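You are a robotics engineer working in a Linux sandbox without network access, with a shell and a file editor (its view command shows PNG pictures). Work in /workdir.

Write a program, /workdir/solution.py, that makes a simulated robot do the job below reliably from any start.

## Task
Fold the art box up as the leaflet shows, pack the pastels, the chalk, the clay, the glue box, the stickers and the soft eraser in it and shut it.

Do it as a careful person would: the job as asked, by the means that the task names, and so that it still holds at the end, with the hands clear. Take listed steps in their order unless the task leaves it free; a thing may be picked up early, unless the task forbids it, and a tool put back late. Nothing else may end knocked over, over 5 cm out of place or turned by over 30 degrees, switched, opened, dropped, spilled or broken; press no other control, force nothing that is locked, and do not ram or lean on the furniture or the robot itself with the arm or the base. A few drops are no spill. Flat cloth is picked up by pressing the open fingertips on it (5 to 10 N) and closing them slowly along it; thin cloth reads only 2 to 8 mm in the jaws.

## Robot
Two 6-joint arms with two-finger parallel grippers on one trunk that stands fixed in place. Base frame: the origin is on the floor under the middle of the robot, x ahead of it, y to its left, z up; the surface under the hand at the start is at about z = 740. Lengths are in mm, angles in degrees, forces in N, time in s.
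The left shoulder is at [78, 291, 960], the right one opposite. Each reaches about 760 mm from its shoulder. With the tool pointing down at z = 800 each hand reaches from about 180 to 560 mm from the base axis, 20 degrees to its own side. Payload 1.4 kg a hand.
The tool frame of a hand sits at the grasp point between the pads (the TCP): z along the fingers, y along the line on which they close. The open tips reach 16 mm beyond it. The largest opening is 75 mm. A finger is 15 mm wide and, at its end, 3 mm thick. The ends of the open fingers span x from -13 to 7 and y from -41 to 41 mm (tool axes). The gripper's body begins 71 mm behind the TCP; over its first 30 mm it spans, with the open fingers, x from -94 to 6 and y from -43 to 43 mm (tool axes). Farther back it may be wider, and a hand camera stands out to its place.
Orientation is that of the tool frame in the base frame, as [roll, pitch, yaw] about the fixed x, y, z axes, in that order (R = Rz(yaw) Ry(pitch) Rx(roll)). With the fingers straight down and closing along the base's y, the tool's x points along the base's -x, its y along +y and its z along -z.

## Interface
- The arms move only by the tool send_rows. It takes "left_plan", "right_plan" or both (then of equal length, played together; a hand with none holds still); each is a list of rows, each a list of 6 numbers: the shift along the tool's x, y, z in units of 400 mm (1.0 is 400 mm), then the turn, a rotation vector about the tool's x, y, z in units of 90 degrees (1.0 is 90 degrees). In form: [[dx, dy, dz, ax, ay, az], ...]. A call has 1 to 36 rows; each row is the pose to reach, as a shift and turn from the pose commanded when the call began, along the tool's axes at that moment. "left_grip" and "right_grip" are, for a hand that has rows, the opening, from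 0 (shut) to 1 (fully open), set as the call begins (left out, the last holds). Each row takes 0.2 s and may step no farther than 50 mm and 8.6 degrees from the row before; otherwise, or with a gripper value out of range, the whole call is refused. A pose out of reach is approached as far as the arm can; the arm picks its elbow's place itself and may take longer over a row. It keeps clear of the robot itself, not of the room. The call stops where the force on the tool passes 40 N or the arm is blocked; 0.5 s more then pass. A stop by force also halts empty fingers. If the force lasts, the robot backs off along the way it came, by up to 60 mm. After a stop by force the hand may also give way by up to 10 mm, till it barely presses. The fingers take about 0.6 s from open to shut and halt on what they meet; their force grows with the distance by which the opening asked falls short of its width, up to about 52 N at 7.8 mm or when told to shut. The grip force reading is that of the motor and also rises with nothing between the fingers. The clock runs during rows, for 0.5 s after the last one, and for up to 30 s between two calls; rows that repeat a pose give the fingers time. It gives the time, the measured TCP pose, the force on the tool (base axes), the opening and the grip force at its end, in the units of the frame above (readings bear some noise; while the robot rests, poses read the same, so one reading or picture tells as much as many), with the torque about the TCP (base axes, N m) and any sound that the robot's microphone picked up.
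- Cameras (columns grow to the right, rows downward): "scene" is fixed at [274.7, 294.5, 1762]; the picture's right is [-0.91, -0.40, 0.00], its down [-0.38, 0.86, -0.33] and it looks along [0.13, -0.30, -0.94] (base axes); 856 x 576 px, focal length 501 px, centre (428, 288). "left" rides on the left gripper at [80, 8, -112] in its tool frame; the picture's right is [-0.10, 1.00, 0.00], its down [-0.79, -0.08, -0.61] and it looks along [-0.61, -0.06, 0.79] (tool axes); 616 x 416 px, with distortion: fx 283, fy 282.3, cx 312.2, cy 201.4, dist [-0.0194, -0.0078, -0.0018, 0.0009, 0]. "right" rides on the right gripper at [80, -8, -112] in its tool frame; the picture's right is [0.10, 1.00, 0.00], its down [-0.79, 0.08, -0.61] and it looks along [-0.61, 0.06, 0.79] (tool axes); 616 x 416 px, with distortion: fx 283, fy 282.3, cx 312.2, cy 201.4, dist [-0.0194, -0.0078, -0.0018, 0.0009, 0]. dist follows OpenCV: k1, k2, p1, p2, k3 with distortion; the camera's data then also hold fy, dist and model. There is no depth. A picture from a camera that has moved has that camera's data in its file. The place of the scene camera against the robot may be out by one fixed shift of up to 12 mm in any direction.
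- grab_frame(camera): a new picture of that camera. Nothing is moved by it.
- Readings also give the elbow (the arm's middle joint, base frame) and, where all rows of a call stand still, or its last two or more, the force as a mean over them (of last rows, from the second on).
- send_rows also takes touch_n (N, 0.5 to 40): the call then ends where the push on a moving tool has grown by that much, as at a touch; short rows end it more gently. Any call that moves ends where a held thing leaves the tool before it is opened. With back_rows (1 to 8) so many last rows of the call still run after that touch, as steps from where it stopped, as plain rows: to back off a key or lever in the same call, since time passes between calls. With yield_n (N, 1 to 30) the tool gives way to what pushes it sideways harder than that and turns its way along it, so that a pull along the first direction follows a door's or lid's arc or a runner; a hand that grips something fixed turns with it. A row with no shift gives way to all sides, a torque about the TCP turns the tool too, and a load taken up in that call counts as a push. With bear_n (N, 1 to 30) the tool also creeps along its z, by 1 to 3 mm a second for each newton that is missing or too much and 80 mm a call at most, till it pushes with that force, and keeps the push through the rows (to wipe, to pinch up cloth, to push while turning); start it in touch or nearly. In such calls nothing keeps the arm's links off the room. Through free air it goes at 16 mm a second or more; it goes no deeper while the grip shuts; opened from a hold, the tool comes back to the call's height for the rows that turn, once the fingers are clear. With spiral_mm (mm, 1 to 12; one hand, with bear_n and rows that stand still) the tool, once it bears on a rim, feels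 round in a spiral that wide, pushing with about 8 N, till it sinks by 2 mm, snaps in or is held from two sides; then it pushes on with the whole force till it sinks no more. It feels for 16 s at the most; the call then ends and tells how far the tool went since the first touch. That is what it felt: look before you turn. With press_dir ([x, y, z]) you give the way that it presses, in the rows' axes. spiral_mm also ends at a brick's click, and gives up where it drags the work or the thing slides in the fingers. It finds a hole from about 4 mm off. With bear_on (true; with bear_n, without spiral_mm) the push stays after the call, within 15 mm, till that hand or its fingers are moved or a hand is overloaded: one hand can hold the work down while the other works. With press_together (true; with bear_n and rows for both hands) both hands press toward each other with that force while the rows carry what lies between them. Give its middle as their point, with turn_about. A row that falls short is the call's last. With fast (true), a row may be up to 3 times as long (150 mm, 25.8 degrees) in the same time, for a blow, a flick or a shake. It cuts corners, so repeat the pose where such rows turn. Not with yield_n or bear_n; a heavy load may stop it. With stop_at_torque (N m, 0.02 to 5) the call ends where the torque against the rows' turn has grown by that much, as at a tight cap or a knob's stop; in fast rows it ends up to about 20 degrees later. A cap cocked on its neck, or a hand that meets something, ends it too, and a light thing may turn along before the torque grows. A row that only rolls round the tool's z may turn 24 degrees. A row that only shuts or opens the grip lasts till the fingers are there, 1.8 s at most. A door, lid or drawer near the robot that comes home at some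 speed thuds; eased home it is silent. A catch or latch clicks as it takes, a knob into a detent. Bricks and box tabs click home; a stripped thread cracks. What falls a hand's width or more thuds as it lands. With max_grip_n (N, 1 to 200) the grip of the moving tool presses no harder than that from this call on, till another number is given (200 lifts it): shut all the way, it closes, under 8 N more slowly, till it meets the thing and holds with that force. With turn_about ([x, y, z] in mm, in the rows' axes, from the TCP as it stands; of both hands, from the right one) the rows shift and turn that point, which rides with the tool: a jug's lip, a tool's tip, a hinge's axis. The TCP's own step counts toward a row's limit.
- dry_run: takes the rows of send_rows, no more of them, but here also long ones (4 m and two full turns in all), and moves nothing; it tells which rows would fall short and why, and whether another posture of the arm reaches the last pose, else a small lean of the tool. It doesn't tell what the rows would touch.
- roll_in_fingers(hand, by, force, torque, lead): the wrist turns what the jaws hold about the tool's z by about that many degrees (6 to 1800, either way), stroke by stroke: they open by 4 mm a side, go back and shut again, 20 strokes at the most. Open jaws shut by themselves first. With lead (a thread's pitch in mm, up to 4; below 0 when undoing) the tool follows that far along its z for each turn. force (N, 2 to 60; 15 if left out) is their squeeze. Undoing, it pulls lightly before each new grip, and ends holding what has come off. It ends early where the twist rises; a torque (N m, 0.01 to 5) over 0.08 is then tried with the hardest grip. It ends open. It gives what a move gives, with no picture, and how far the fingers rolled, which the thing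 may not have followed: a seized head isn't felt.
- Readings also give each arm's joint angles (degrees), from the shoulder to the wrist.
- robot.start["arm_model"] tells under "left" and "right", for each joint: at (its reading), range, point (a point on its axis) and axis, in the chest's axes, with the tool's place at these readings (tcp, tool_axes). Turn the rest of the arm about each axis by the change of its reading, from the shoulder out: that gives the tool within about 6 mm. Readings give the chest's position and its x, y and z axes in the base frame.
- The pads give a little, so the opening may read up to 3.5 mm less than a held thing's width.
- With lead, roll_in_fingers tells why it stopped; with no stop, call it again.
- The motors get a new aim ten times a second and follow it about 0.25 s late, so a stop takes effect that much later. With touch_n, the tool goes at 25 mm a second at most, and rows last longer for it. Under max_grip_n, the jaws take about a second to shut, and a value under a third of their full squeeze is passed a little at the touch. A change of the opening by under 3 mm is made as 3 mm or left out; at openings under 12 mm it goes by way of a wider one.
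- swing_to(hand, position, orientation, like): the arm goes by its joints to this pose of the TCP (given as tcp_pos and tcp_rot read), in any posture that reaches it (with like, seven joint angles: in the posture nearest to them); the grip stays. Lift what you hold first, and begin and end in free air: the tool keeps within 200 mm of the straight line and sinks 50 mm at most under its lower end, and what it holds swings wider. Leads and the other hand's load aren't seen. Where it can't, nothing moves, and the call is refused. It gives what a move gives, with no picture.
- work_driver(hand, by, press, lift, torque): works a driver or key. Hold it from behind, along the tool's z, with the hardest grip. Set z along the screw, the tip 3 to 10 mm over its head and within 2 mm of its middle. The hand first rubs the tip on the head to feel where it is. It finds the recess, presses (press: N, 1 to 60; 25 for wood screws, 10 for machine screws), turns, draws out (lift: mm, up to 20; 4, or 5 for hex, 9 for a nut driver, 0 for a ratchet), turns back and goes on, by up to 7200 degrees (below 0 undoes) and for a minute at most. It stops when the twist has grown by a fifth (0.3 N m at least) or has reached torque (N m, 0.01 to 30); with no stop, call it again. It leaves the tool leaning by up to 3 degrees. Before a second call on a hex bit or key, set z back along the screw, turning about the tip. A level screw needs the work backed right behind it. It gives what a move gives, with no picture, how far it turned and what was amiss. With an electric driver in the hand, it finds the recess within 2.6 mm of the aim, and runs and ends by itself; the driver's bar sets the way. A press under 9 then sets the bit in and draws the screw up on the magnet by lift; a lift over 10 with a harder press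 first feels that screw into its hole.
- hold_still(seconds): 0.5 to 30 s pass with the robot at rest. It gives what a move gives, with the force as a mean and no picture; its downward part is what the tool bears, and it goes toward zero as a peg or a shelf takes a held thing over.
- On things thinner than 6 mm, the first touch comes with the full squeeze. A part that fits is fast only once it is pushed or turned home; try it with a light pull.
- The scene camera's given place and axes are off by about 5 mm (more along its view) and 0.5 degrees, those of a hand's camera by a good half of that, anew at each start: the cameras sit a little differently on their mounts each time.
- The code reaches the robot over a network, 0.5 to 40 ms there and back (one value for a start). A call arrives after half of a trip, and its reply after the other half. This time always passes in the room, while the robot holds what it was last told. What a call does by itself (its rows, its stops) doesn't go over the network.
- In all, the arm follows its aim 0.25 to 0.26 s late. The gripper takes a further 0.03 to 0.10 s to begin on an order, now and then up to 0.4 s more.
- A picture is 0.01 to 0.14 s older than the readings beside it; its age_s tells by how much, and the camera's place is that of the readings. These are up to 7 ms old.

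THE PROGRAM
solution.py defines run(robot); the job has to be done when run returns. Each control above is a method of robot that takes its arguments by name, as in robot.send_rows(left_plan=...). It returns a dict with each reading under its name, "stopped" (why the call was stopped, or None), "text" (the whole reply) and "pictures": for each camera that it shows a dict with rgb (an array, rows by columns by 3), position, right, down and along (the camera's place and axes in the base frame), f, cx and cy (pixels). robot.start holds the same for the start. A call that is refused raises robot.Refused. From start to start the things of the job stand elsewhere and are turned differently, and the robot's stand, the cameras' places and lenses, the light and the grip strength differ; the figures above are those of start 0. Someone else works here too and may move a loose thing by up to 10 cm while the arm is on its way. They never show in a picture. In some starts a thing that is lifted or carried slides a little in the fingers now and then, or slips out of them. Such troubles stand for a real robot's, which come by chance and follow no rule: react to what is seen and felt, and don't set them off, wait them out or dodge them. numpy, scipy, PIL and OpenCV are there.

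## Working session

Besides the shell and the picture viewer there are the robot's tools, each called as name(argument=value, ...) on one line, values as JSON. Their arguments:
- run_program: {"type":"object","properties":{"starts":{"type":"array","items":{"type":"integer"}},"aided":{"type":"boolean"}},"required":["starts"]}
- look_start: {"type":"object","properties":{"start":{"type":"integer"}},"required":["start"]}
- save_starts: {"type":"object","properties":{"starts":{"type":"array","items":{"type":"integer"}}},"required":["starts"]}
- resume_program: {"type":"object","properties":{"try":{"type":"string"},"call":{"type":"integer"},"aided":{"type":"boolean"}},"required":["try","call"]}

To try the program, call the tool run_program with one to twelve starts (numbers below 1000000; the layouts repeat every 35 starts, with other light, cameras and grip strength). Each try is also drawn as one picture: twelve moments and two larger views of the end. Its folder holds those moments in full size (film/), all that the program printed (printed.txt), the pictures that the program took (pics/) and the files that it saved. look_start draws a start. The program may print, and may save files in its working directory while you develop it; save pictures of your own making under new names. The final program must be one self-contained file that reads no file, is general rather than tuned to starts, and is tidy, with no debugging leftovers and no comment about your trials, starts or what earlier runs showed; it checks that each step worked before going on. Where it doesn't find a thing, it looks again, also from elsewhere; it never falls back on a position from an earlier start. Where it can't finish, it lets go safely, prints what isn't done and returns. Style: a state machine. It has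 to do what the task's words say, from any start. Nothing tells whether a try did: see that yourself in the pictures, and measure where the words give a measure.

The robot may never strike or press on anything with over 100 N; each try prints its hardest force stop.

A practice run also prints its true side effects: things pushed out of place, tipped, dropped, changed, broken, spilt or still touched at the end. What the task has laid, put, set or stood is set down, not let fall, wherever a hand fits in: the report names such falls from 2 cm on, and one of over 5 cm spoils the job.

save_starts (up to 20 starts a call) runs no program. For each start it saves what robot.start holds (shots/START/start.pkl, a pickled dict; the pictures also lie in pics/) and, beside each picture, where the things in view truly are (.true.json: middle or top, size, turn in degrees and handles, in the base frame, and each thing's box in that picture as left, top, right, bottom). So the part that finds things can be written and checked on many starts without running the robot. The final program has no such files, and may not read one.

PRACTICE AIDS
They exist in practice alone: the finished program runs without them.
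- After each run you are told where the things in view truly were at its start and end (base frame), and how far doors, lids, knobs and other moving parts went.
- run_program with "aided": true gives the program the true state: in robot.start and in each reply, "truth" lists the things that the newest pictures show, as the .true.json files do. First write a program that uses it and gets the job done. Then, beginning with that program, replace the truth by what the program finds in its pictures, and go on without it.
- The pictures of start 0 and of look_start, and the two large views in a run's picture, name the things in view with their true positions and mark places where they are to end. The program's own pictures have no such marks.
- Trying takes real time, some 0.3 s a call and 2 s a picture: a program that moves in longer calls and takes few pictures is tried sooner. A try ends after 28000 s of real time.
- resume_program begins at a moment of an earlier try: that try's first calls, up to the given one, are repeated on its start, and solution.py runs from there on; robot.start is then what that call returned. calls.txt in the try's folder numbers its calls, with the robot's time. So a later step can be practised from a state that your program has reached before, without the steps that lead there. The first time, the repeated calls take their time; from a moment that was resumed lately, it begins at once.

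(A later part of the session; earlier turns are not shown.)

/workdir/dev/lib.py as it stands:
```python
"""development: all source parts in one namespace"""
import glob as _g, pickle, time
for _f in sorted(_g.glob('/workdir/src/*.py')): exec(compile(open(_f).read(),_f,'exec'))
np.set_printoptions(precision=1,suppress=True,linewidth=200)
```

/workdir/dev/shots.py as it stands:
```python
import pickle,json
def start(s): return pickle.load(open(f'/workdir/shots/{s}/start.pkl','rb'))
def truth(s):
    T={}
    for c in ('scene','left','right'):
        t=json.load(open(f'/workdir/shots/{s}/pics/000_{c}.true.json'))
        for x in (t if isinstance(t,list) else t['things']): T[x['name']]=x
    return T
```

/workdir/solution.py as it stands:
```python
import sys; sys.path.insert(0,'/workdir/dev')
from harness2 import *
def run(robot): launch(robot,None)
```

View /workdir/runs/078_start2215/film/03_1157s.png

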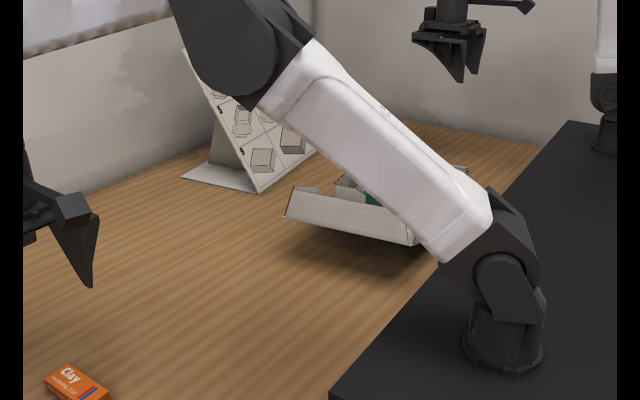

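```bash
cd /workdir; cat src/i_survey.py; sed -n 100,223p src/e_where.py
```

```text
# ---------------------------------------------------------------- looking round

# where the left hand stands to look round (x, y, heading, pitch); the right one stands opposite, but not as far out
STATIONS = ((330, 230, -55, 5), (350, 300, -5, 15), (340, 310, 40, 5), (260, 470, 15, 0), (320, 310, -10, -15))
MORE_STATIONS = ((430, 330, 25, 10), (440, 200, -20, 5), (280, 320, 70, -10), (400, 330, -40, -10))


class Lost(Trouble):
    """The pictures do not show the box near where it was."""


class Lookout(Body):
    """Finds the box, the things and the table, and keeps track of them."""
    table = None

    def rest(self, arm):
        """Takes an arm out of the way, to its own side."""
        if gap(arm.goal, REST[arm.side]).max() > 1:
            self.travel(arm, REST[arm.side])

    def look_round(self, stations):
        """Pictures of the whole table, from both hands and from the scene camera."""
        views = []
        for x, y, heading, pitch in stations:
            for arm in (self.left, self.right):
                out, turn = (y, heading) if arm.name == 'left' or y < 400 else (330, 0)
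                station = pose([x, -out * arm.kin.sign, 965], hand_down(-turn * arm.kin.sign, pitch))
                if self.margin(arm, [station], OPEN)[0] > 0:
                    with contextlib.suppress(NoWay):
                        self.travel(arm, station, OPEN)
            views += [self.see(self.left.camera), self.see(self.right.camera)]
            views += [self.see(self.scene)] if abs(heading) > 5 else []
        return views

    def look_at_blank(self, arm, count=5):
        """Pictures of the blank's corners from postures that differ as much as they can."""
        random = np.random.default_rng(0)
        corners = [app(self.box.floor, [x, y, 0]) for x in (-110, 110) for y in (-120, 120)]
        poses = np.array([tip_at(corners[k % 4], hand_down(*random.uniform([-100, -30, -30], [100, 30, 30])),
                                 (-20, 0, random.uniform(130, 220))) for k in range(600)])
        poses = poses[self.margin(arm, poses, OPEN, touching=()) > 20]
        postures, chosen = arm.solve(poses)[0], []
        spacing = np.linalg.norm(postures - postures.mean(0), axis=1)
        for _ in range(min(count, len(poses))):
            chosen.append(spacing.argmax())
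            spacing = np.linalg.norm(postures[:, None] - postures[chosen], axis=-1).min(1)
        views = []
        while chosen:
            chosen.sort(key=lambda k: -np.linalg.norm(postures[k] - arm.q))
            self.travel(arm, poses[chosen.pop()])
            views.append(self.see(arm.camera))
        self.rest(arm)
        return views

    def look(self, doubt=ON_TABLE, earlier=(), **ranges):
        """Brings the box up to date from all three cameras; if its edges are not where they were, it is sought anew."""
        before = self.box
        if doubt is not IN_HAND:
            self.box = self.box.but(on_table(*self.box.floor[:2, 3], yaw_of(self.box.floor)))
        self.views = [self.see(camera) for camera in (self.scene, self.left.camera, self.right.camera)] + list(earlier)
        box = track(self.box, self.views, ranges, doubt).box
        share = borne_out(box, self.views)
        if share < 0.55 and doubt is not IN_HAND:
            self.log('  lost', round(share, 2))
            for view in self.views:
                view.pose = view.expected()
            other = track(locate(self.box, self.views), self.views, ranges, 2.5 * ON_TABLE).box
            box = other if borne_out(other, self.views) > share + 0.1 else box
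            if borne_out(box, self.views) < 0.35:
                raise Lost('the box is not where it was')
        self.box = box
        self.blocks.update({name: Block(box.floor @ inv(before.floor) @ block.pose, block.size)
                            for name, block in self.blocks.items() if name in THINGS and before.holds(block)})

    def seek_box(self):
        """Looks all round for a box that has strayed far."""
        self.box = locate(self.box, self.look_round(STATIONS), 3)
        for arm in (self.left, self.right):
            self.rest(arm)

    def vantage(self, arm, middle, sights, shun, roam=0):
        """A pose, unlike those of the views in shun, from which the hand's camera sees the most of something round a point.

        For a view, sights gives each part's points that are in sight and how many it has in all.
        """
        random = np.random.default_rng(len(shun))
        poses = np.array([tip_at(middle, hand_down(*random.uniform([-130, -25, -25], [130, 30, 25])),
                                 random.uniform([-20, -40, 90], [30, 40, 210])) for _ in range(300)])
        poses[:, :2, 3] += random.uniform(-roam, roam, (len(poses), 2))
        poses = poses[self.margin(arm, poses, OPEN, touching=()) > 15][:60]
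        partner, view = self.other(arm), copy.copy(arm.camera.latest)
        centres, radii = partner.kin.balls(partner.q, partner.opening)

        def worth(T):
            view.pose, shares = T @ arm.camera.seat, []
            for points, count in sights(view):
                rays, balls = points - view.pose[:3, 3], centres - view.pose[:3, 3]
                along = np.clip(rays @ balls.T / (rays ** 2).sum(1, keepdims=True), 0, 1)
                shares.append(np.sqrt((np.linalg.norm(along[..., None] * rays[:, None] - balls, axis=-1) > radii + 12).all(1).sum() / count))
            alike = sum(np.exp(-np.linalg.norm(view.pose[:3, 3] - other.pose[:3, 3]) / 80) for other in shun)
            return np.mean(shares) + min(shares) - alike - gap(T, arm.pose) @ [0.0005, 0.002]

        return max(poses, key=worth, default=arm.pose)

    def face_panels(self, arm, ranges, shun=()):
        """Takes a hand to where its camera sees some panels wherever they are in their ranges."""
        states = [self.box] + [self.box.but(**{name: ends[k] for name, ends in ranges.items()}) for k in (0, 1)]

        def sights(view):
            return [(edges.points[edges.panel == k], (RIM_PANEL == k).sum()) for box in states
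                    for edges in [visible_edges(box, view, np.isin(NAMES, list(ranges)))] for k in map(NAMES.index, ranges)]

        self.travel(arm, self.vantage(arm, np.mean([box.corners(name).mean(0) for box in states for name in ranges], 0), sights, shun), OPEN)

    def face_thing(self, arm, name, shun=()):
        """Takes a hand to where its camera sees a thing and the room round it."""
        block = self.blocks[name]
        points = np.vstack([Block(block.pose, np.add(block.size, [more, more, 0])).corners() for more in (0, 12, 24)])

        def sights(view):
            sight = in_sight(view, block.pose[:3, 3], self.box, self.things(but=name))
            return [(points[sample(sight, view.project(points)[None])[0] > 0.5], len(points))]

        self.travel(arm, self.vantage(arm, block.pose[:3, 3], sights, shun), OPEN)

    def look_at_gap(self, views):
        """Pictures of the part of the table within reach that the views show least of."""
        points = np.dstack([GRID, np.full(GRID.shape[:2], TABLE + 10)])
        arms = self.left, self.right
        wanted = (self.table.top() & ~footprint(self.box) & (TRUNK.room(points + [0, 0, 100], 0) > 0)
                  & (np.minimum(*(stretch(arm, points) for arm in arms)) < 320))
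        wanted = wanted / (1 + from_above(self.table.crop(views, self.box), [1] * len(views))[1]) ** 2
        middle = points.reshape(-1, 3)[cv2.GaussianBlur(wanted, (0, 0), 25 / CELL).argmax()]
        spots = points[(wanted > wanted.max() / 3) & (np.linalg.norm(points - middle, axis=-1) < 120)][::5]
        arm = min(arms, key=lambda arm: np.linalg.norm(middle - arm.kin.base))

        def sights(view):
            open_to_view = TRUNK.room(np.linspace(spots, view.pose[:3, 3], 12), 5).min(0) > 0
            return [(spots[open_to_view & (sample(view.free, view.project(spots)[None])[0] > 0.5)], len(spots))]

        found = []
        with contextlib.suppress(NoWay):
            for _ in range(2 * bool(len(spots))):
                self.travel(arm, self.vantage(arm, middle, sights, found + views[-2:], 150), OPEN)
                found.append(self.see(arm.camera))
        return found

    def inspect(self, arm, doubt=ON_TABLE, **ranges):
        """Measures some creases with the help of a free hand, from one place after another till they are seen well."""
        earlier, expected = [], self.box.angles
        for _ in range(3):
            self.box = self.box.but(**expected)
            self.face_panels(arm, ranges, earlier)
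            self.look(doubt, earlier, **ranges)
            earlier.append(arm.camera.latest)
            evidence = [support(self.box, self.views, np.isin(NAMES, name)) for name in ranges]
            self.log('  evidence', np.round(evidence).tolist())
            if all(found > max(0.5 * count, 8) for found, count in evidence):
                return

    def things(self, but=None):
        return [block for name, block in self.blocks.items() if name in THINGS and name != but]

    def find_near(self, name, views, looks):
        """A thing that is near where it was: in these pictures or, after at least so many looks, in those of the nearer hand."""
        before = self.blocks[name]
        near = np.linalg.norm(GRID - before.pose[:2, 3], axis=-1) < 160
        arm = min((self.left, self.right), key=lambda arm: gap(arm.pose, before.pose)[0])
        for look in range(4):
            if look:
                with contextlib.suppress(NoWay):
                    self.face_thing(arm, name, [view for view in views if view.camera is arm.camera])
                views += [self.see(arm.camera), self.see(self.scene)]
            if look >= looks:
                block = find_thing(name, self.table.crop(views, self.box), self.box, self.things(but=name), near, before.pose[2, 3] - TABLE)
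                if block and (lies_flat(block, self.things(but=name)) or look > 1):
                    return block
        return None

    def search(self, names, views, rounds, where):
        """The things of these names that are found in the cells where, looking from more places while one is missing."""
        found, others = {}, [block for name, block in self.blocks.items() if name in THINGS and name not in names]
        for stations in (*rounds, None, None):
            if len(found) < len(names):
                views += self.look_at_gap(views) if stations is None else self.look_round(stations)
                cropped = self.table.crop(views, self.box)
                blocks = {name: find_thing(name, cropped, self.box, others, where) for name in names if name not in found}
                found.update({name: block for name, block in blocks.items() if block})
        for arm in (self.left, self.right):
            self.rest(arm)
        return found

    def find_again(self, name, views=(), looks=0):
        """Brings a thing up to date: from close by if it is near where it was, else by looking all round."""
        views = list(views)
        block = self.find_near(name, views, looks) if name in self.blocks else None
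        block = block or self.search([name], views, (STATIONS, MORE_STATIONS), self.table.top()).get(name)
        self.found(name, views, block)
        if block is None:
            if name in self.blocks and not self.box.holds(self.blocks[name]):
                del self.blocks[name]
            raise Trouble(f'the {name} is not to be seen')
        self.blocks[name] = block

    def survey(self):
        for arm in (self.left, self.right):
            self.anchor(arm)
        views = self.look_round(STATIONS)
        self.record(views)
        blank = find_blank(views)
        if blank is None:
            views += self.look_round(MORE_STATIONS)
            blank = find_blank(views)
        if blank is None:
            raise Trouble('the flat box is not to be seen')
        if blank.floor[1, 1] < 0 and self.mirror == 1:
            self.reset(-1)
            return 'survey'
        self.box = blank
        self.table = self.blocks['table'] = Table(views, blank, [])
        views += self.look_at_blank(self.right) + self.look_at_blank(self.left)
        self.box = calibrate(blank, views, 2)[0]
        self.record(views)
        self.blocks.update(self.search(THINGS, views, ((), MORE_STATIONS), self.table.top() & ~footprint(self.box)))
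        self.table = self.blocks['table'] = Table(views, self.box, self.things())
        self.record(views)
        return 'plan_work'
            ahead = np.array([cos(yaw), sin(yaw)])
            depths = np.arange(100, max(blank.floor[:2, 3] @ ahead, 200), 2)
            score = np.correlate(np.histogram(GRID[near] @ ahead, depths, weights=votes[near])[0], np.repeat([-1, 1], 20), 'same')
            if score.max() > best[0]:
                best = score.max(), pose([*depths[score.argmax()] * ahead, TABLE], Rz(yaw))
        return best[1]

    def depth(self, points):
        """How far behind the front edge each point lies."""
        return (points[..., :2] - self.pose[:2, 3]) @ self.pose[:2, 0]

    def top(self):
        """The cells between the front edge and the walls."""
        return np.all([self.depth(GRID) > 10] + [GRID @ normal[:2] < end + 15 for normal, end in self.walls], 0)

    def crop(self, views, box):
        """The same views without what lies before the table's edge, but for the box."""
        blocks = Block(self.pose @ pose([1003, 0, 0]), (2000, 4000, 1)), Block(up(box.floor, 25), (203, 173, 50))
        return [view.only(np.maximum(*map(view.meets, blocks))) for view in views]

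    def room(self, centres, radii):
        cells = np.clip(np.round((centres[..., :2] - GRID[0, 0]) / CELL).astype(int), 0, np.array(GRID.shape[:2]) - 1)
        room = self.clearance[cells[..., 0], cells[..., 1]] + self.LEAN * np.clip(centres[..., 2] - radii - TABLE, 0, 100)
        for normal, end in self.walls:
            room = np.minimum(room, end - centres @ normal)
        return room - radii


COMPASS = np.stack([cos(np.arange(0, 360, 15)), sin(np.arange(0, 360, 15))])


def coloured(view, name):
    """1 for the pixels that have a thing's own colour, full or washed out."""
    hue = np.float32(THINGS[name].hue)
    reach = min(0.55 * np.linalg.norm(hue), 0.55 * np.linalg.norm(hue - CARD_HUE) + 0.05, 0.4)
    return ((view.like(hue, reach) + view.like(0.65 * hue, 0.45 * reach)) * view.free > 0).astype(np.uint8)


def in_sight(view, point, box, blocks):
    """1 for the pixels in which neither the robot, the box nor one of the blocks hides what lies round a point."""
    eye, hidden = view.pose[:3, 3], np.zeros(view.free.shape, np.uint8)
    shapes = [box.corners(name) for name in NAMES if app(inv(box[name]), [eye, point])[:, 2].prod() < 0]
    for block in blocks:
        local = app(inv(block.pose), [eye, point]) / block.size
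        if not ((local.min(0) > 0.5) | (local.max(0) < -0.5)).any():
            shapes.append(block.corners())
    for corners in shapes:
        if app(inv(view.pose), corners)[:, 2].min() > 20:
            cv2.fillConvexPoly(hidden, cv2.convexHull(view.project(corners).astype(np.int32)), 1)
    return view.free * (1 - hidden)


Patch = namedtuple('Patch', 'view rim scale')  # the scale is in pixels per mm


def patch_round(view, mask, point, length):
    """What has a thing's colour round a point; None if that is too little."""
    scale = view.focal[0] / np.linalg.norm(point - view.pose[:3, 3])
    size = int(6 * scale) // 2 * 2 + 3
    patches = cv2.morphologyEx(cv2.morphologyEx(mask, cv2.MORPH_CLOSE, np.ones((size, size))), cv2.MORPH_OPEN, np.ones((3, 3)))
    _, labels, stats, middles = cv2.connectedComponentsWithStats(patches)
    areas = stats[:, 4] / scale ** 2
    near = (np.linalg.norm(middles - view.project(point), axis=1) < (length / 2 + 20) * scale) & (areas > 60) & (areas < 9000)
    if areas[near].sum() < 400:
        return None
    return Patch(view, np.vstack(cv2.findContours(near[labels].astype(np.uint8), cv2.RETR_EXTERNAL, cv2.CHAIN_APPROX_NONE)[0])[:, 0], scale)


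def fit_thing(size, patches, point, box, blocks):
    """How badly a thing of this size that lies at the height of a point fits the patches, and the thing as it fits best."""
    shapes, best = [], (np.inf, None)
    for view, rim, scale in patches:
        sight = cv2.erode(in_sight(view, point + [0, 0, size[2] / 2], box, blocks), np.ones((int(2 * scale) * 2 + 7,) * 2))
        reaches = rim @ COMPASS
        whole = reaches[sight[rim[:, 1], rim[:, 0]] < 0.5].max(0, initial=-np.inf) < reaches.max(0) - 8 * scale
        if whole.sum() > 6:
            shapes.append((view, reaches.max(0), whole, scale))
    if max((whole.sum() for _, _, whole, _ in shapes), default=0) < 14:
        return best

    def lying(x, size):
        return Block(pose([*x[:2], point[2] + size[2] / 2], Rz(x[2])), size)

    def misses(x, size):
        corners = lying(x, size).corners()
        gaps = [((view.project(corners) @ COMPASS).max(0) - reach, whole, scale) for view, reach, whole, scale in shapes]
        return np.concatenate([np.where(whole, gap, np.minimum(gap, 0)) / (0.5 + scale) for gap, whole, scale in gaps])

    middle = optimize.least_squares(lambda x: misses([*x, 0], (size[1],) * 2 + size[2:]), point[:2], loss='soft_l1', max_nfev=8).x
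    for order, doubt in (((0, 1, 2), 1), ((0, 2, 1), 2), ((1, 2, 0), 2)):
        faces = tuple(size[k] for k in order)
        yaw = min(range(0, 180, 15), key=lambda yaw: np.abs(misses([*middle, yaw], faces)).sum())
        fit = optimize.least_squares(misses, [*middle, yaw], loss='cauchy', f_scale=2, args=(faces,), max_nfev=25)
        miss = doubt * np.minimum(np.abs(fit.fun), 6).sum() / sum(whole.sum() for _, _, whole, _ in shapes)
        if miss < best[0]:
            best = miss, lying(fit.x, faces)
    return best


def lies_flat(block, blocks):
    """Whether a thing lies by itself on the table or the box's floor, or else on one of the blocks."""
    if block.bottom() < TABLE + 4:
        return all(other.room(block.outline(), 0).min() > -6 for other in blocks)
    return any(abs(other.top() - block.bottom()) < 1 and other.room(block.pose[:3, 3] - [0, 0, block.size[2] / 2], 0) < 4 for other in blocks)


def find_thing(name, views, box, blocks=(), where=True, height=10):
    """A thing in one of the cells where, at about that height, amid the box and other blocks; None if it is not seen clearly."""
    size, masks = THINGS[name].size, [coloured(view, name) for view in views]
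    share = from_above(views, masks, height)[0]
    score = (cv2.GaussianBlur(share, (0, 0), 12 / CELL) - cv2.GaussianBlur(share, (0, 0), 45 / CELL)
             - 3 * cv2.dilate(np.maximum(cv2.blur(share, (30, 30)) - 0.45, 0), np.ones((41, 41)))) * where
    peaks = sorted(np.argwhere((score > 0.12) & (score == cv2.dilate(score, np.ones((21, 21))))).tolist(), key=lambda k: -score[tuple(k)])
    best = 3.2, None
    for point in (np.r_[GRID[tuple(k)], TABLE + height] for k in peaks[:4]):
        patches = list(filter(None, (patch_round(view, mask, point, size[0]) for view, mask in zip(views, masks))))
        levels = [TABLE + CARD * (outside(box.corners('floor')[:, :2], point) < 0)]
        levels += [block.top() for block in blocks if block.room(point, 0) < size[0]]
        for level in levels + [TABLE + 12, TABLE + 30, TABLE + 50]:
            if level in levels or best[0] > 1.5:
                miss, block = fit_thing(size, patches, np.r_[point[:2], level], box, blocks)
                miss = miss if block and lies_flat(block, blocks) else 1.3 * miss + 0.5
                best = min(best, (miss, block), key=lambda fit: fit[0])
    return best[1]
```

```bash
cd /workdir; cat dev/harness2.py; cat dev/mk2.py; grep -n "found chalk\|pick chalk" runs/078_start2221/log.txt
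```

```text
"""development only: truth-based look, checkpoints, snapshots"""
from lib import *
import re,glob,os,json,traceback
CAL25={'left':[0.24,0.26,0.29,-0.64,1.06,-2.56],'right':[0.29,-0.18,0.8,-1.46,0.75,2.89]}
LOG=[None]
def log(*a):
    if LOG[0] is None: LOG[0]=open('log.txt','w')
    print(*a,file=LOG[0],flush=True)
NAME={'art box':'floor','art box left side':'near','art box right side':'far','art box left front ear':'near_front_ear','art box right front ear':'far_front_ear',
'art box left back ear':'near_back_ear','art box right back ear':'far_back_ear','art box front wall':'front','art box wall top':'top','art box inner wall':'inner','art box back wall':'back',
'art box lid':'lid','art box lid flap':'flap','art box left lid wing':'near_wing','art box right lid wing':'far_wing'}
SHORT={n:''.join(w[0] for w in n.split('_')) if '_' in n else n for n in PANELS}
class Count:
    def __init__(s,r,n): s.r=r; s.n=n; s.last=n; s.start=r.start; s.Refused=r.Refused
    def __getattr__(s,k):
        f=getattr(s.r,k)
        def g(**a):
            o=f(**a); s.n+=1
            if k!='grab_frame': s.last=s.n
            return o
        return g
def floor_from(T,prev):
    b=T.get('art box')
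    if not b: return prev
    B=on_table(*b['centre'][:2],b['yaw']); P=[((0,0),b['centre'][:2])]
    if b['tilt']>2: return None
    for n,t in T.items():
        k=NAME.get(n)
        if k in('near','far','front','back'): P.append((PANELS[k].hinge,t['pivot'][:2]))
        if k=='lid' and 'art box back wall' in T: P.append(((0,86.6+53.1*cos(T['art box back wall']['now'])),t['pivot'][:2]))
        if k=='flap' and 'art box back wall' in T and 'art box lid' in T:
            a=T['art box back wall']['now']; P.append(((0,86.6+53.1*cos(a)+163.1*cos(a+T['art box lid']['now'])),t['pivot'][:2]))
    if len(P)<3: return B
    a=np.array([complex(*p[0]) for p in P]); c=np.array([complex(*p[1]) for p in P]); z=np.sum((c-c.mean())*np.conj(a-a.mean())); z/=abs(z); o=c.mean()-z*a.mean()
    return on_table(o.real,o.imag,np.degrees(np.angle(z)))
def mirror_truth(T,m):
    if m==1 or not T: return T or []
    out=[]
    for t in T:
        t=dict(t); t['name']=t['name'].replace('left','@').replace('right','left').replace('@','right')
        for k in ('centre','pivot'):
            if k in t: t[k]=[t[k][0],-t[k][1],t[k][2]]
        if 'yaw' in t: t['yaw']=wrap(180-t['yaw'])
        out.append(t)
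    return out
class Dev:
    log=staticmethod(log); mock=False
    def note(s,r):
        super().note(r); s.t=r['time_s']
        extra=[l for l in r.get('text','').split('\n') if l and not re.match(r'(left|right)_[a-z_ ]+: |chest|time_s|head pan|stops so far|(left|right) joints allow',l)]
        if extra: log('   >>',extra)
        return r
    def go(s,paths,openings=(),**k):
        for a,p in paths.items():
            m=s.margin(a,[x.pose for x in steps(p)],dict(openings).get(a,a.opening),skip=PANELS).min()
            if m<3-6*(a.load is not None): log('  CLOSE',a.side,round(m),app(inv(s.box.floor)@steps(p)[-1].pose,TIP))
        return super().go(paths,openings,**k)
    def play(s,commands,*a,**k):
        super().play(commands,*a,**k)
        for arm in commands:
            g=gap(arm.command,arm.reported)
            if not s.mock and g[0]>15 and not s.touching(arm): log('  OFF',arm.side,g,'call',s.robot.n,arm.q,arm.plain.inverse(arm.command)[0])
    def touching(s,arm): return gap(arm.goal,arm.pose)[0]<12
    def route(s,a,*k):
        r=super().route(a,*k)
        if r[1]<0: log('  route',a.side,round(r[1]))
        if a.load is not None:
            P=a.kin.forward(r[0])[:,:3,3]; d=s.table.depth(P); log('CARRY depth',round(d[0]),round(d.min()),round(d[-1]),'top',round(P[:,2].max()-TABLE))
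        return r
    def snap(s,tag,views=None,note=''):
        if s.mock: return
        views=views or [s.see(c) for c in (s.scene,s.left.camera,s.right.camera)]
        seen={t['name']:t for v in views for t in v.raw['truth']}; ims=[]
        for v in views:
            im=np.ascontiguousarray(v.raw['pic']['rgb'][:,:,::-1]); px=visible_edges(s.box,v).pixels if note else np.zeros((0,2))
            if not v.camera.arm:
                p=app(s.box.floor,[0,50,30]); u=v.project(p); k=v.focal[0]/np.linalg.norm(p-v.pose[:3,3])*1.0
                im=cv2.warpAffine(im,np.array([[1/k,0,308-u[0]/k],[0,1/k,208-u[1]/k]]),(616,416),flags=cv2.INTER_CUBIC); px=(px-u)/k+[308,208]
            for p in px: cv2.circle(im,tuple((p*16).astype(int)),14,(0,0,255),-1,cv2.LINE_AA,4)
            ims.append(im)
        im=np.hstack(ims); cv2.putText(im,f'{s.n} {tag}',(5,25),0,.8,(0,0,255),2); cv2.imwrite(f'snap_{s.n:02d}.png',im)
        ang={NAME[n]:t['now'] for n,t in seen.items() if 'now' in t and n in NAME}; b=seen.get('art box'); Bt=floor_from(seen,None)
        if note: pickle.dump(dict(raw=[v.raw for v in views],before=s.before,box=s.box,cal={c.name:(c.mount,c.wood,c.arm and c.arm.kin.errors) for c in (s.scene,s.left.camera,s.right.camera)}),open(f'snap_{s.n:02d}.pkl','wb'))
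        e='' if Bt is None else untwist(inv(s.shift@Bt)@s.box.floor)[[0,1,5]]
        log('SNAP',s.n,tag,note,s.box.floor[:2,3].round(),round(yaw_of(s.box.floor)),'err',e,'tilt',b and b['tilt'],' '.join(f"{SHORT[n]}={v:.0f}"+(f"/{ang[n]:.0f}" if n in ang and abs(ang[n]-v)>2.5 else '' if n in ang else '?') for n,v in s.box.angles.items() if n in tag.split() or abs(ang.get(n,v)-v)>2.5)); s.n+=1
    def look(s,*a,**k):
        if s.mock: return
        s.before=(s.box,a,k); super().look(*a,**k); s.snap(' '.join(k) or 'look',s.views,f'{borne_out(s.box,s.views):.2f}')
    def inspect(s,arm,*a,**k):
        if s.mock: return s.face_panels(arm,k)
        return super().inspect(arm,*a,**k)
    def hover(s,arm,T,o):
        if s.mock: s.see=lambda c:None
        return super().hover(arm,T,o)
    def find_again(s,name,views=(),looks=0):
        if s.mock: return looks and s.face_thing(min((s.left,s.right),key=lambda a:gap(a.pose,s.blocks[name].pose)[0]),name)
        super().find_again(name,views,looks)
    def found(s,name,views,b):
        t={t['name']:t for v in views for t in v.raw['truth']}.get(name)
        pickle.dump(dict(raw=[v.raw for v in views],poses=[v.pose for v in views],wood=[v.camera.wood for v in views],name=name,box=s.box,blocks=s.things(name),before=s.blocks.get(name),shift=s.shift),open(f'thing_{s.robot.n:03d}.pkl','wb'))
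        if t and b: log('  found',name,b.pose[:3,3],'err',b.pose[:3,3]-app(s.shift,t['centre']),round(wrap(yaw_of(b.pose)-t['yaw'],90 if name=='stickers' else 180)),b.size,'tilt',t.get('tilt'),'views',len(views))
    def rep(s,tag,a,off=TIP):
        T=a.pose; B=s.box.floor; log(f'  {tag}: {a.side[0]} tip',app(inv(B)@T,off),'err',B[:3,:3].T@(app(T,off)-app(a.goal,off)),np.degrees(B[:3,:3].T@logr(T[:3,:3]@a.goal[:3,:3].T)),'F',B[:3,:3].T@a.force,'w',a.opening)
    def see(s,cam):
        balls=[a.kin.balls(a.q,a.opening) for a in (s.left,s.right)]; balls=[np.concatenate(p) for p in zip(*balls)]
        g=s.robot.grab_frame(camera=cam.name); p=g['pictures'][cam.name]; p=p if s.mirror==1 else reflected(p); v=View(cam,p,balls)
        v.raw=dict(cam=cam.arm.side if cam.arm else 'scene',pic=p,balls=balls,q=v.q,truth=mirror_truth(g.get('truth'),s.mirror),mirror=s.mirror,arms={a.side:(a.q,a.reported,a.command,a.opening) for a in (s.left,s.right)}); return v
    def recover(s):
        if s.mock: raise RuntimeError('recover')
        return super().recover()
    def record(s,views): pickle.dump([v.raw for v in views],open('views.pkl','wb'))
    def survey(s):
        r=super().survey()
        if r!='survey':
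            import shots; n=int(os.getcwd().split('start')[-1]); T={t['name']:t for t in mirror_truth(list(shots.truth(n%35).values()),s.mirror)}; b=T['art box']; s.shift=s.box.floor@inv(floor_from(T,None))
            log('blank',s.box.floor[:2,3],round(yaw_of(s.box.floor),1),'err',s.box.floor[:2,3]-b['centre'][:2],round(wrap(yaw_of(s.box.floor)-b['yaw']),1),'offsets',s.left.kin.errors,s.right.kin.errors)
            log('things',[(k[:4],(*(s.blocks[k].pose[:2,3]-T[k]['centre'][:2]).round().astype(int).tolist(),round(wrap(yaw_of(s.blocks[k].pose)-T[k]['yaw'],90 if k=='stickers' else 180)),s.blocks[k].size[2]) if k in s.blocks and k in T else k in s.blocks) for k in THINGS])
            log('table',s.table.pose[:2,3],round(yaw_of(s.table.pose),1),s.table.walls)
        return r
class DevJob(Dev,Job): pass
View.__getstate__=lambda v:{k:x for k,x in v.__dict__.items() if k not in('blue','hue','card','blank','raw')}
def launch(robot,stop=None,cls=DevJob):
    t=robot.start.get('time_s',0); ck=None; mock=type(robot).__name__=='Mock'
    if t>0:
        best=min(glob.glob('/workdir/runs/*/k2_*.pkl'),key=lambda f:(round(abs(float(f.split('_')[-1][:-4])-t),1),-os.path.getmtime(f)))
        ck=pickle.load(open(best,'rb')); log('resume',best,t)
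    if ck is None:
        j=cls(Count(robot,0)); state=getattr(j,'first','survey')
    else:
        j=cls.__new__(cls); j.__dict__.update(visits=Counter(),working='survey',draws=Counter()); j.__dict__.update(ck['d']); j.robot=Count(robot,ck['n']); state=ck['state']
        if j.table is not None and j.table.clearance.shape!=GRID.shape[:2]: j.table.clearance=np.pad(j.table.clearance,((GRID.shape[0]-len(j.table.clearance),0),(0,0)),'edge')
    j.n=0; j.mock=mock; robot_job[0]=j
    import lib; lib.print=lambda *a:log('PRINT',*a)
    try:
        while state and state!=stop:
            t0=time.process_time()
            state=j.step(state) if state in STATES else getattr(j,state)()
            if not mock: pickle.dump(dict(d={k:v for k,v in j.__dict__.items() if k not in('robot','views','see')},n=j.robot.last,state=state),open(f'k2_{state}_{j.t:.2f}.pkl','wb'))
            log(f'== {state} at call {j.robot.last}, {j.t:.0f} s, cpu {time.process_time()-t0:.1f}')
            if j.visits['recover']>MAXREC: break
    except Exception:
        log(''.join(traceback.format_exc().splitlines(True)[3:]))
        if mock: raise
MAXREC=5
robot_job=[None]
def _copy(v):
    o=View.__new__(View); o.__dict__.update(v.__dict__); return o
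View.__copy__=_copy
"""mk2.py stop [from] [run]: offline reach check from a checkpoint, then write the dev stub"""
import sys,os,glob,pickle,traceback
from harness2 import *
import shots
class Mock:
    Refused=Exception
    def __init__(s): s.start={}; s.t=0; s.w={}
    def swing_to(s,**k): return dict(stopped=None,text='',time_s=s.t)
    def hold_still(s,seconds): s.t+=seconds; return dict(stopped=None,text="",time_s=s.t)
    def send_rows(s,**k):
        r=dict(stopped=None,text='heard: click')
        for n in ('left','right'):
            if n+'_grip' in k: s.w[n]=max(k[n+'_grip']*75,2 if k.get('max_grip_n')!=GRIP_FORCE else 0)
        s.t+=.2*len(k.get('left_plan') or k['right_plan'])+.5; r['time_s']=s.t; return r
class MockJob(DevJob):
    def check_lid(s): return None
    def note(s,r):
        if 'left_tcp_pos' in r: return super().note(r)
        for a in (s.left,s.right): a.q=a.kin.inverse(a.goal)[0]; a.reported=a.plain.forward(a.q); a.opening=s.robot.r.w.get(a.name,a.opening)
        s.t=r['time_s']; s.heard+='click'; return r
    def plan_move(s,*a):
        r=super().plan_move(*a); s.width=r and r[1].width; return r
    def grip(s,arm,o,*a,**k):
        super().grip(arm,o,*a,**k)
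        if k.get('max_grip_n')==GRIP_FORCE: arm.opening=s.robot.r.w[arm.name]=s.width
        elif o==0 and k: arm.opening=s.robot.r.w[arm.name]=9
def brief(f='log.txt'): return ''.join(l for l in open(f) if not l.startswith('  ') or any(k in l for k in ('CLOSE','route')))
if __name__=='__main__':
    stop=sys.argv[1] if len(sys.argv)>1 and sys.argv[1]!='-' else None
    open('/workdir/solution.py','w').write(f"import sys; sys.path.insert(0,'/workdir/dev')\nfrom harness2 import *\ndef run(robot): launch(robot,{stop!r})\n")
    if len(sys.argv)>2:
        m=Mock(); os.makedirs('/tmp/mock',exist_ok=True); os.chdir('/tmp/mock')
        f=max(glob.glob(f'/workdir/runs/{sys.argv[3] if len(sys.argv)>3 else "*"}/k2_{sys.argv[2]}_*.pkl'),key=os.path.getmtime); ck=pickle.load(open(f,'rb')); os.utime(f)
        print('resume',f.split('/')[3],'call',ck['n']); m.start['time_s']=m.t=ck['d']['t']
        try: launch(m,stop,MockJob); print(brief(),'mock ok')
        except Exception: print(open('log.txt').read()[-1500:])
344:  found chalk [430.1 379.3 750.5] err [2.  0.1 0.5] 0 (85, 36, 21) tilt 0 views 4
345:  pick chalk left [78.1  1.8]
346:  found chalk [429.7 379.9 750.5] err [1.6 0.7 0.5] 0 (85, 36, 21) tilt 0 views 2
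347:  pick chalk left [0.7 0.1]
352:  found chalk [383.1 -59.3 770.3] err [2.6 0.6 0.3] 1 (85, 36, 21) tilt 0 views 2
```

```bash
cd /workdir; grep -H "  pick " runs/0[67]*/log.txt | awk -F'[][]' '{split($2,a," "); if (a[1]+0>15) print}' | head -40; grep -H "  lost" runs/0[67]*/log.txt | head; cat src/c_box.py | sed -n 50,96p; sed -n 105,147p src/a_math.py
```

```text
runs/062_start11/log.txt:  pick glue box right [101.2   0.5]
runs/062_start21/log.txt:  pick pastels left [93.2  0.4]
runs/062_start34/log.txt:  pick glue box right [29.8  2.2]
runs/062_start8/log.txt:  pick soft eraser left [384.3  23.7]
runs/062_start9/log.txt:  pick pastels left [72.6  0.7]
runs/063_start12/log.txt:  pick clay left [22.9  4. ]
runs/063_start16/log.txt:  pick chalk left [66.8  0.4]
runs/063_start24/log.txt:  pick stickers right [98.7  2.7]
runs/063_start7/log.txt:  pick clay right [85.8 28.7]
runs/069_start14/log.txt:  pick pastels left [90.5  1.9]
runs/069_start17/log.txt:  pick clay left [71.1  2.9]
runs/069_start2/log.txt:  pick pastels left [66.6  0.6]
runs/069_start3/log.txt:  pick stickers right [173.2   9.8]
runs/069_start3/log.txt:  pick stickers right [171.7  10.8]
runs/075_start2129/log.txt:  pick stickers right [82.1  1.9]
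runs/075_start2130/log.txt:  pick soft eraser left [102.6   1.3]
runs/078_start2221/log.txt:  pick chalk left [78.1  1.8]
runs/060_start10/log.txt:  lost 0.47
runs/060_start3/log.txt:  lost 0.22
runs/060_start33/log.txt:  lost 0.46
runs/060_start33/log.txt:  lost 0.54
runs/060_start33/log.txt:  lost 0.54
runs/060_start33/log.txt:  lost 0.51
runs/060_start33/log.txt:  lost 0.55
runs/062_start21/log.txt:  lost 0.36
runs/062_start34/log.txt:  lost 0.2
runs/063_start28/log.txt:  lost 0.16

    def but(self, floor=None, **angles):
        return Box(self.floor if floor is None else floor, {**self.angles, **angles})

    def __getitem__(self, name):
        """The pose of a panel."""
        if name not in self.frames:
            panel = PANELS[name]
            self.frames[name] = self[panel.parent] @ pose([*panel.hinge, 0], Rz(panel.heading) @ Ry(-self.angles[name]))
        return self.frames[name]

    def corners(self, name):
        outline = PANELS[name].outline
        return app(self[name], np.c_[outline, np.zeros(len(outline))])

    def holds(self, block):
        """Whether the middle of a thing is over the floor."""
        return outside(self.corners('floor')[:, :2], block.pose[:3, 3]) < 0

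    def room(self, centres, radii, skip=(), touching=()):
        """The distance of each ball from the nearest panel, up to 40 mm; the panels in touching leave the fingers out."""
        room = np.full(centres.shape[:-1], 40.0)
        radii = np.broadcast_to(radii, room.shape)
        for name, panel in PANELS.items():
            if name not in skip:
                local = app(inv(self[name]), centres)
                low, high = panel.outline.min(0), panel.outline.max(0)
                near = np.linalg.norm(local - np.clip(local, [*low, 0], [*high, 0]), axis=-1) - radii < 40
                near[..., :FINGER_BALLS] &= name not in touching
                local = local[near]
                distance = np.hypot(np.maximum(outside(panel.outline, local), 0), local[:, 2])
                room[near] = np.minimum(room[near], distance - radii[near] - CARD / 2)
        return room


def on_table(x, y, yaw):
    """The pose of the box's floor lying on the table."""
    return pose([x, y, TABLE + CARD / 2], Rz(yaw))


def pinch(u, v, slant, camera):
    """A grip in a panel's frame: the fingertips at (u, v), the hand leaning from u toward v by slant.

    The hand's camera is on the side of v with camera = 1 and on the other with -1.
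    """
    c, s = cos(slant), sin(slant)
    return tip_at([u, v, 0], aim([-c, -s, 0], [-s * camera, c * camera, 0]))
def wrap(angle, period=360):
    return (angle + period / 2) % period - period / 2


def outside(outline, points):
    """How far each point lies outside a convex outline; below 0 inside it."""
    sides = np.roll(outline, -1, 0) - outline
    rel = points[..., None, :2] - outline
    turns = sides[:, 0] * rel[..., 1] - sides[:, 1] * rel[..., 0]
    inside = (turns >= 0).all(-1) | (turns <= 0).all(-1)
    along = np.clip((rel * sides).sum(-1) / (sides * sides).sum(1), 0, 1)
    nearest = np.linalg.norm(rel - along[..., None] * sides, axis=-1).min(-1)
    return np.where(inside, -nearest, nearest)


def rectangle(length, width):
    return np.array([(-1, -1), (1, -1), (1, 1), (-1, 1)]) * [length / 2, width / 2]


class Block(namedtuple('Block', 'pose size')):
    """A solid with square corners."""

    def room(self, centres, radii):
        beyond = np.abs(app(inv(self.pose), centres)) - np.asarray(self.size) / 2
        return np.linalg.norm(np.maximum(beyond, 0), axis=-1) + np.minimum(beyond.max(-1), 0) - radii

    def aligned(self, other):
        """The same solid, with its frame turned to lie as nearly as it can like that of another."""
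        turn = yaw_of(other.pose) - yaw_of(self.pose)
        return Block(self.pose @ pose(R=Rz(turn - wrap(turn, 90 if self.size[0] == self.size[1] else 180))), self.size)

    def top(self):
        return self.pose[2, 3] + self.size[2] / 2

    def bottom(self):
        return self.pose[2, 3] - self.size[2] / 2

    def outline(self):
        """Points all over its middle plane."""
        return app(self.pose, np.array(list(itertools.product(np.linspace(-0.5, 0.5, 7), np.linspace(-0.5, 0.5, 4), [0]))) * self.size)

    def corners(self):
        return app(self.pose, np.array(list(itertools.product((-0.5, 0.5), repeat=3))) * self.size)
```

```bash
cd /workdir; cat dev/rv.py; cat dev/ed.py; sed -n 1,140p src/d_view.py; sed -n 1,40p src/e_where.py
```

```text
"""views rebuilt from a snap"""
from harness2 import *
def views_of(f):
    d=pickle.load(open(f,'rb')); out=[]; cams={}
    for r in d['raw']:
        m=r['mirror']; side=r['cam']; arm=None
        if side!='scene':
            arm=Arm(side,m); arm.q,arm.reported,arm.command,arm.opening=r['arms'][side]
        cam=arm.camera if arm else Camera('scene'); cam.mount,cam.wood,err=d['cal'][cam.name]
        if arm: arm.kin=Kinematics(side,err)
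        v=View(cam,r['pic'],r['balls']); v.raw=r; out.append(v)
    return d,out
def snaps(pattern,state):
    for run in sorted(glob.glob(f'/workdir/runs/{pattern}')):
        cur=None
        for l in open(run+'/log.txt'):
            if l.startswith('=='): cur=l.split()[1]
            if l.startswith('SNAP') and cur==state and os.path.exists(f:=f'{run}/snap_{int(l.split()[1]):02d}.pkl'): yield run.split('/')[-1],f
import re,os
os.chdir('/workdir')
def sub(f,a,b,c=1):
    s=open(f).read(); assert s.count(a)>=1,(f,a); open(f,'w').write(s.replace(a,b) if c==0 else s.replace(a,b,c))
def between(f,a,b,new):
    s=open(f).read(); i=s.index(a); k=s.index(b,i) if b else len(s); open(f,'w').write(s[:i]+new+s[k:])
A,B,C,D,ET,EW,F,H,I,W,K=['src/'+n+'.py' for n in 'a_math b_arm c_box d_view e_track e_where f_body h_moves i_survey j_work k_job'.split()]


# ---------------------------------------------------------------- pictures

# A hue is (log red / green, log blue / green). All but the wood's own are taken relative to the table's wood.
WOOD_HUE, CARD_HUE = np.array([0.21, -0.34]), np.array([-0.2, 0.29])


def twist(v):
    """The motion of a small shift and a turn in degrees."""
    return pose(v[:3], rotv(np.radians(v[3:])))


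def untwist(T):
    return np.r_[T[:3, 3], np.degrees(logr(T[:3, :3]))]


def sample(image, pixels):
    """An image's values at a grid of places between its pixels."""
    return cv2.remap(image, pixels.astype(np.float32), None, cv2.INTER_LINEAR, borderMode=cv2.BORDER_CONSTANT)


def reflected(picture):
    """A picture and its camera's data as they would be in the mirrored room."""
    flip, rgb = np.array([1, -1, 1]), picture['rgb'][:, ::-1]
    return {**picture, 'rgb': rgb, 'cx': rgb.shape[1] - 1 - picture['cx'], 'position': picture['position'] * flip,
            'along': picture['along'] * flip, 'right': -picture['right'] * flip,
            'dist': picture.get('dist', np.zeros(5)) * [1, 1, 1, -1, 1]}


class Camera:
    """A camera, what its given place is off by, and the hue that wood has in its pictures."""

    def __init__(self, name, arm=None):
        self.name, self.arm, self.mount, self.wood = name, arm, np.zeros(6), None
        self.seat = self.latest = None  # its pose in the tool frame, and its latest view
        self.wobble = np.repeat([1.5, 0.35] if arm else [0.7, 0.05], 3)  # how far off a single picture may be


class View:
    """A picture, the pose that it was taken from, and which of its pixels are not hidden by the robot."""

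    def __init__(self, camera, picture, balls):
        self.camera, self.q = camera, camera.arm and camera.arm.q
        self.given = pose(picture['position'], aim(picture['along'], picture['right']))
        self.focal = np.array([picture['f'], picture.get('fy', picture['f'])])
        self.centre, self.distortion = np.array([picture['cx'], picture['cy']]), picture.get('dist', np.zeros(5))
        self.pose = self.expected()
        if camera.arm:
            camera.seat = inv(camera.arm.kin.forward(self.q)) @ self.pose
        camera.latest = self
        rgb = np.ascontiguousarray(picture['rgb'], np.float32)
        self.blue = cv2.GaussianBlur(rgb[..., 2], (0, 0), 0.7)
        red, light, blue = cv2.split(np.log(cv2.GaussianBlur(rgb, (0, 0), 1) + 4))
        hue = cv2.merge([red - light, blue - light])
        self.free = self.clear_of(*balls, light)
        if camera.wood is None:
            camera.wood = self.wood_hue(hue)
        self.hue = (hue - camera.wood).astype(np.float16)
        self.card, wood = self.like(CARD_HUE, 0.3), self.like((0, 0), 0.15)
        light -= np.median(np.r_[light[::4, ::4][wood[::4, ::4] > 0.9], 4.8])
        self.blank = (self.card * np.clip(light / 0.15 + 1, 0, 1) - wood).astype(np.float16)  # 1 on lit card, -1 on wood

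    def expected(self, mount=None, kin=None):
        """The camera's pose by the calibration."""
        arm, T = self.camera.arm, self.given @ twist(self.camera.mount if mount is None else mount)
        return T if arm is None else (kin or arm.kin).forward(self.q) @ inv(arm.plain.forward(self.q)) @ T

    def wood_hue(self, hue):
        """The hue, near the usual one, that much of the table ahead has, with the card's hue beside it."""
        pixels = self.project(np.stack(np.meshgrid(range(350, 700, 8), range(-400, 400, 8), [TABLE]), -1)[:, :, 0])
        hues = sample(hue, pixels)[sample(self.free, pixels) > 0.9]

        def near(middle, radius):
            return hues[np.linalg.norm(hues - middle, axis=1) < radius]

        wood = max(WOOD_HUE + list(itertools.product(np.arange(-0.2, 0.21, 0.02), repeat=2)),
                   key=lambda wood: len(near(wood, 0.04)) ** 0.5 + 0.7 * len(near(wood + CARD_HUE, 0.05)) ** 0.5)
        return np.median(np.vstack([near(wood, 0.06), wood]), 0)

    def like(self, hue, reach):
        """For each pixel 1 if it has this hue, falling to 0 at reach from it."""
        return np.clip(1.5 - 1.5 * cv2.magnitude(*cv2.split(self.hue - np.float32(hue))) / reach, 0, 1)

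    def project(self, points):
        """The pixels of points; far outside the picture for what is behind the camera."""
        x, y, z = np.moveaxis(app(inv(self.pose), points), -1, 0)
        x, y = np.where(z > 20, x / np.maximum(z, 20), 9), y / np.maximum(z, 20)
        k1, k2, p1, p2, k3 = self.distortion
        r = np.minimum(x * x + y * y, 3)
        gain = 1 + r * (k1 + r * (k2 + r * k3))
        bent = x * gain + 2 * p1 * x * y + p2 * (r + 2 * x * x), y * gain + p1 * (r + 2 * y * y) + 2 * p2 * x * y
        return np.stack(bent, -1) * self.focal + self.centre

    def meets(self, block):
        """1 for the pixels whose rays meet a block."""
        height, width = self.blue.shape
        flat = (np.stack(np.meshgrid(np.arange(1.5, width, 4), np.arange(1.5, height, 4)), -1) - self.centre) / self.focal
        r, T = (flat ** 2).sum(-1), inv(block.pose) @ self.pose
        rays = np.dstack([flat, 1 + r * (self.distortion[0] + r * self.distortion[1])]) @ T[:3, :3].T
        ends = np.array([(side * np.asarray(block.size) / 2 - T[:3, 3]) / rays for side in (-1, 1)])
        return cv2.resize(np.float32(ends.max(0).min(-1) > np.maximum(ends.min(0).max(-1), 0)), (width, height))

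    def only(self, pixels):
        """The same view with only these pixels, less those that the trunk hides."""
        view = copy.copy(self)
        view.free = self.free * (pixels - self.meets(Block(TRUNK.pose, np.add(TRUNK.size, 8))) > 0.5)
        return view

    def clear_of(self, centres, radii, light):
        """1 for the pixels that show neither these balls, nor the dark parts next to them, nor the trunk."""
        hidden = np.zeros(self.blue.shape, np.uint8)
        hulls = self.project(centres[:, None] + np.where(radii > 30, 1.3 * radii, radii)[:, None, None] * SPHERE)
        for hull in hulls[app(inv(self.pose), centres)[:, 2] - radii > 20]:
            cv2.fillConvexPoly(hidden, cv2.convexHull(hull.astype(np.int32)), 1)
        if self.camera.arm:
            dark = light < np.median(light[hidden > 0]) + 0.45
            hidden |= cv2.morphologyEx(cv2.dilate(hidden, np.ones((61, 61))) & dark, cv2.MORPH_OPEN, np.ones((5, 5)))
        slab = self.project(TRUNK.corners())
        if np.abs(slab).max() < 2000:
            cv2.fillConvexPoly(hidden, cv2.convexHull(slab.astype(np.int32)), 1)
        hidden = cv2.morphologyEx(hidden, cv2.MORPH_CLOSE, np.ones((13, 13)))
        return cv2.erode(1 - hidden, np.ones((7, 7)), borderValue=0).astype(np.float32)

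    def steps_across(self, pixels, normals, radius, outline=False):
        """How strong an edge of card there is at each whole pixel within radius along each normal.

        With outline, only edges count that have something else than card beyond them.
        """
        line = pixels[:, None] + np.arange(-radius - 4, radius + 5)[:, None] * normals[:, None]
        along = normals[:, None, ::-1] * [1.5, -1.5]
        blue = (sample(self.blue, line - along) + sample(self.blue, line) + sample(self.blue, line + along)) / 3
        card, free = sample(self.card, line), sample(self.free, line)
        drop = (blue[:, 2:-4] - blue[:, 4:-2]) / (np.maximum(blue[:, :-6], blue[:, 6:]) + 10)
        if outline:
            drop = np.maximum(drop, 0) * np.clip(1.3 - card[:, 6:], 0, 1)
        return np.maximum(drop, -0.7 * drop) * card[:, :-6] * free[:, :-6] * free[:, 6:]


SPHERE = unit([p for p in itertools.product((-1, 0, 1), repeat=3) if any(p)])


# ---------------------------------------------------------------- finding things on the table

CELL = 4
GRID = np.stack(np.meshgrid(np.arange(-20, 900, CELL), np.arange(-820, 820, CELL), indexing='ij'), -1).astype(float)
Thing = namedtuple('Thing', 'size hue')
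THINGS = {
    'pastels': Thing((92, 54, 17), (0.08, 0.8)),
    'glue box': Thing((72, 40, 20), (-0.85, 0.29)),
    'stickers': Thing((50, 50, 20), (-0.03, -0.74)),
    'chalk': Thing((85, 36, 21), (-0.62, 0.7)),
    'clay': Thing((75, 30, 18), (0.36, -0.36)),
    'soft eraser': Thing((60, 26, 16), (0.3, 0.45)),
}


def from_above(views, images, height=0):
    """For each cell of the table: the images' mean value there, and how many of the views see it."""
    total = seen = 0
    for view, image in zip(views, images):
        points = np.dstack([GRID, np.full(GRID.shape[:2], TABLE + height)])
        pixels, steep = view.project(points), np.clip(-4 * unit(points - view.pose[:3, 3])[..., 2] - 0.6, 0, 1)
        total, seen = total + steep * sample(image * view.free, pixels), seen + steep * sample(view.free, pixels)
    return (total / (seen + 0.3)).astype(np.float32), seen


def footprint(box, margin=0):
    """The cells that lie under the box or within margin of it."""
    cells = np.zeros(GRID.shape[:2], np.uint8)
    for name in NAMES:
        corners = (box.corners(name)[:, :2] - GRID[0, 0]) / CELL
        cv2.fillConvexPoly(cells, np.round(corners[:, ::-1]).astype(np.int32), 1)
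    return ndimage.distance_transform_edt(1 - cells) * CELL <= margin


def blank_guesses(views):
    """The places that look like card of the flat blank's shape amid wood, the likeliest first."""
    middle, half, boxes = np.array(GRID.shape[:2]) // 2, 100, []
    shape = Box(on_table(*GRID[tuple(middle)], 0))
```

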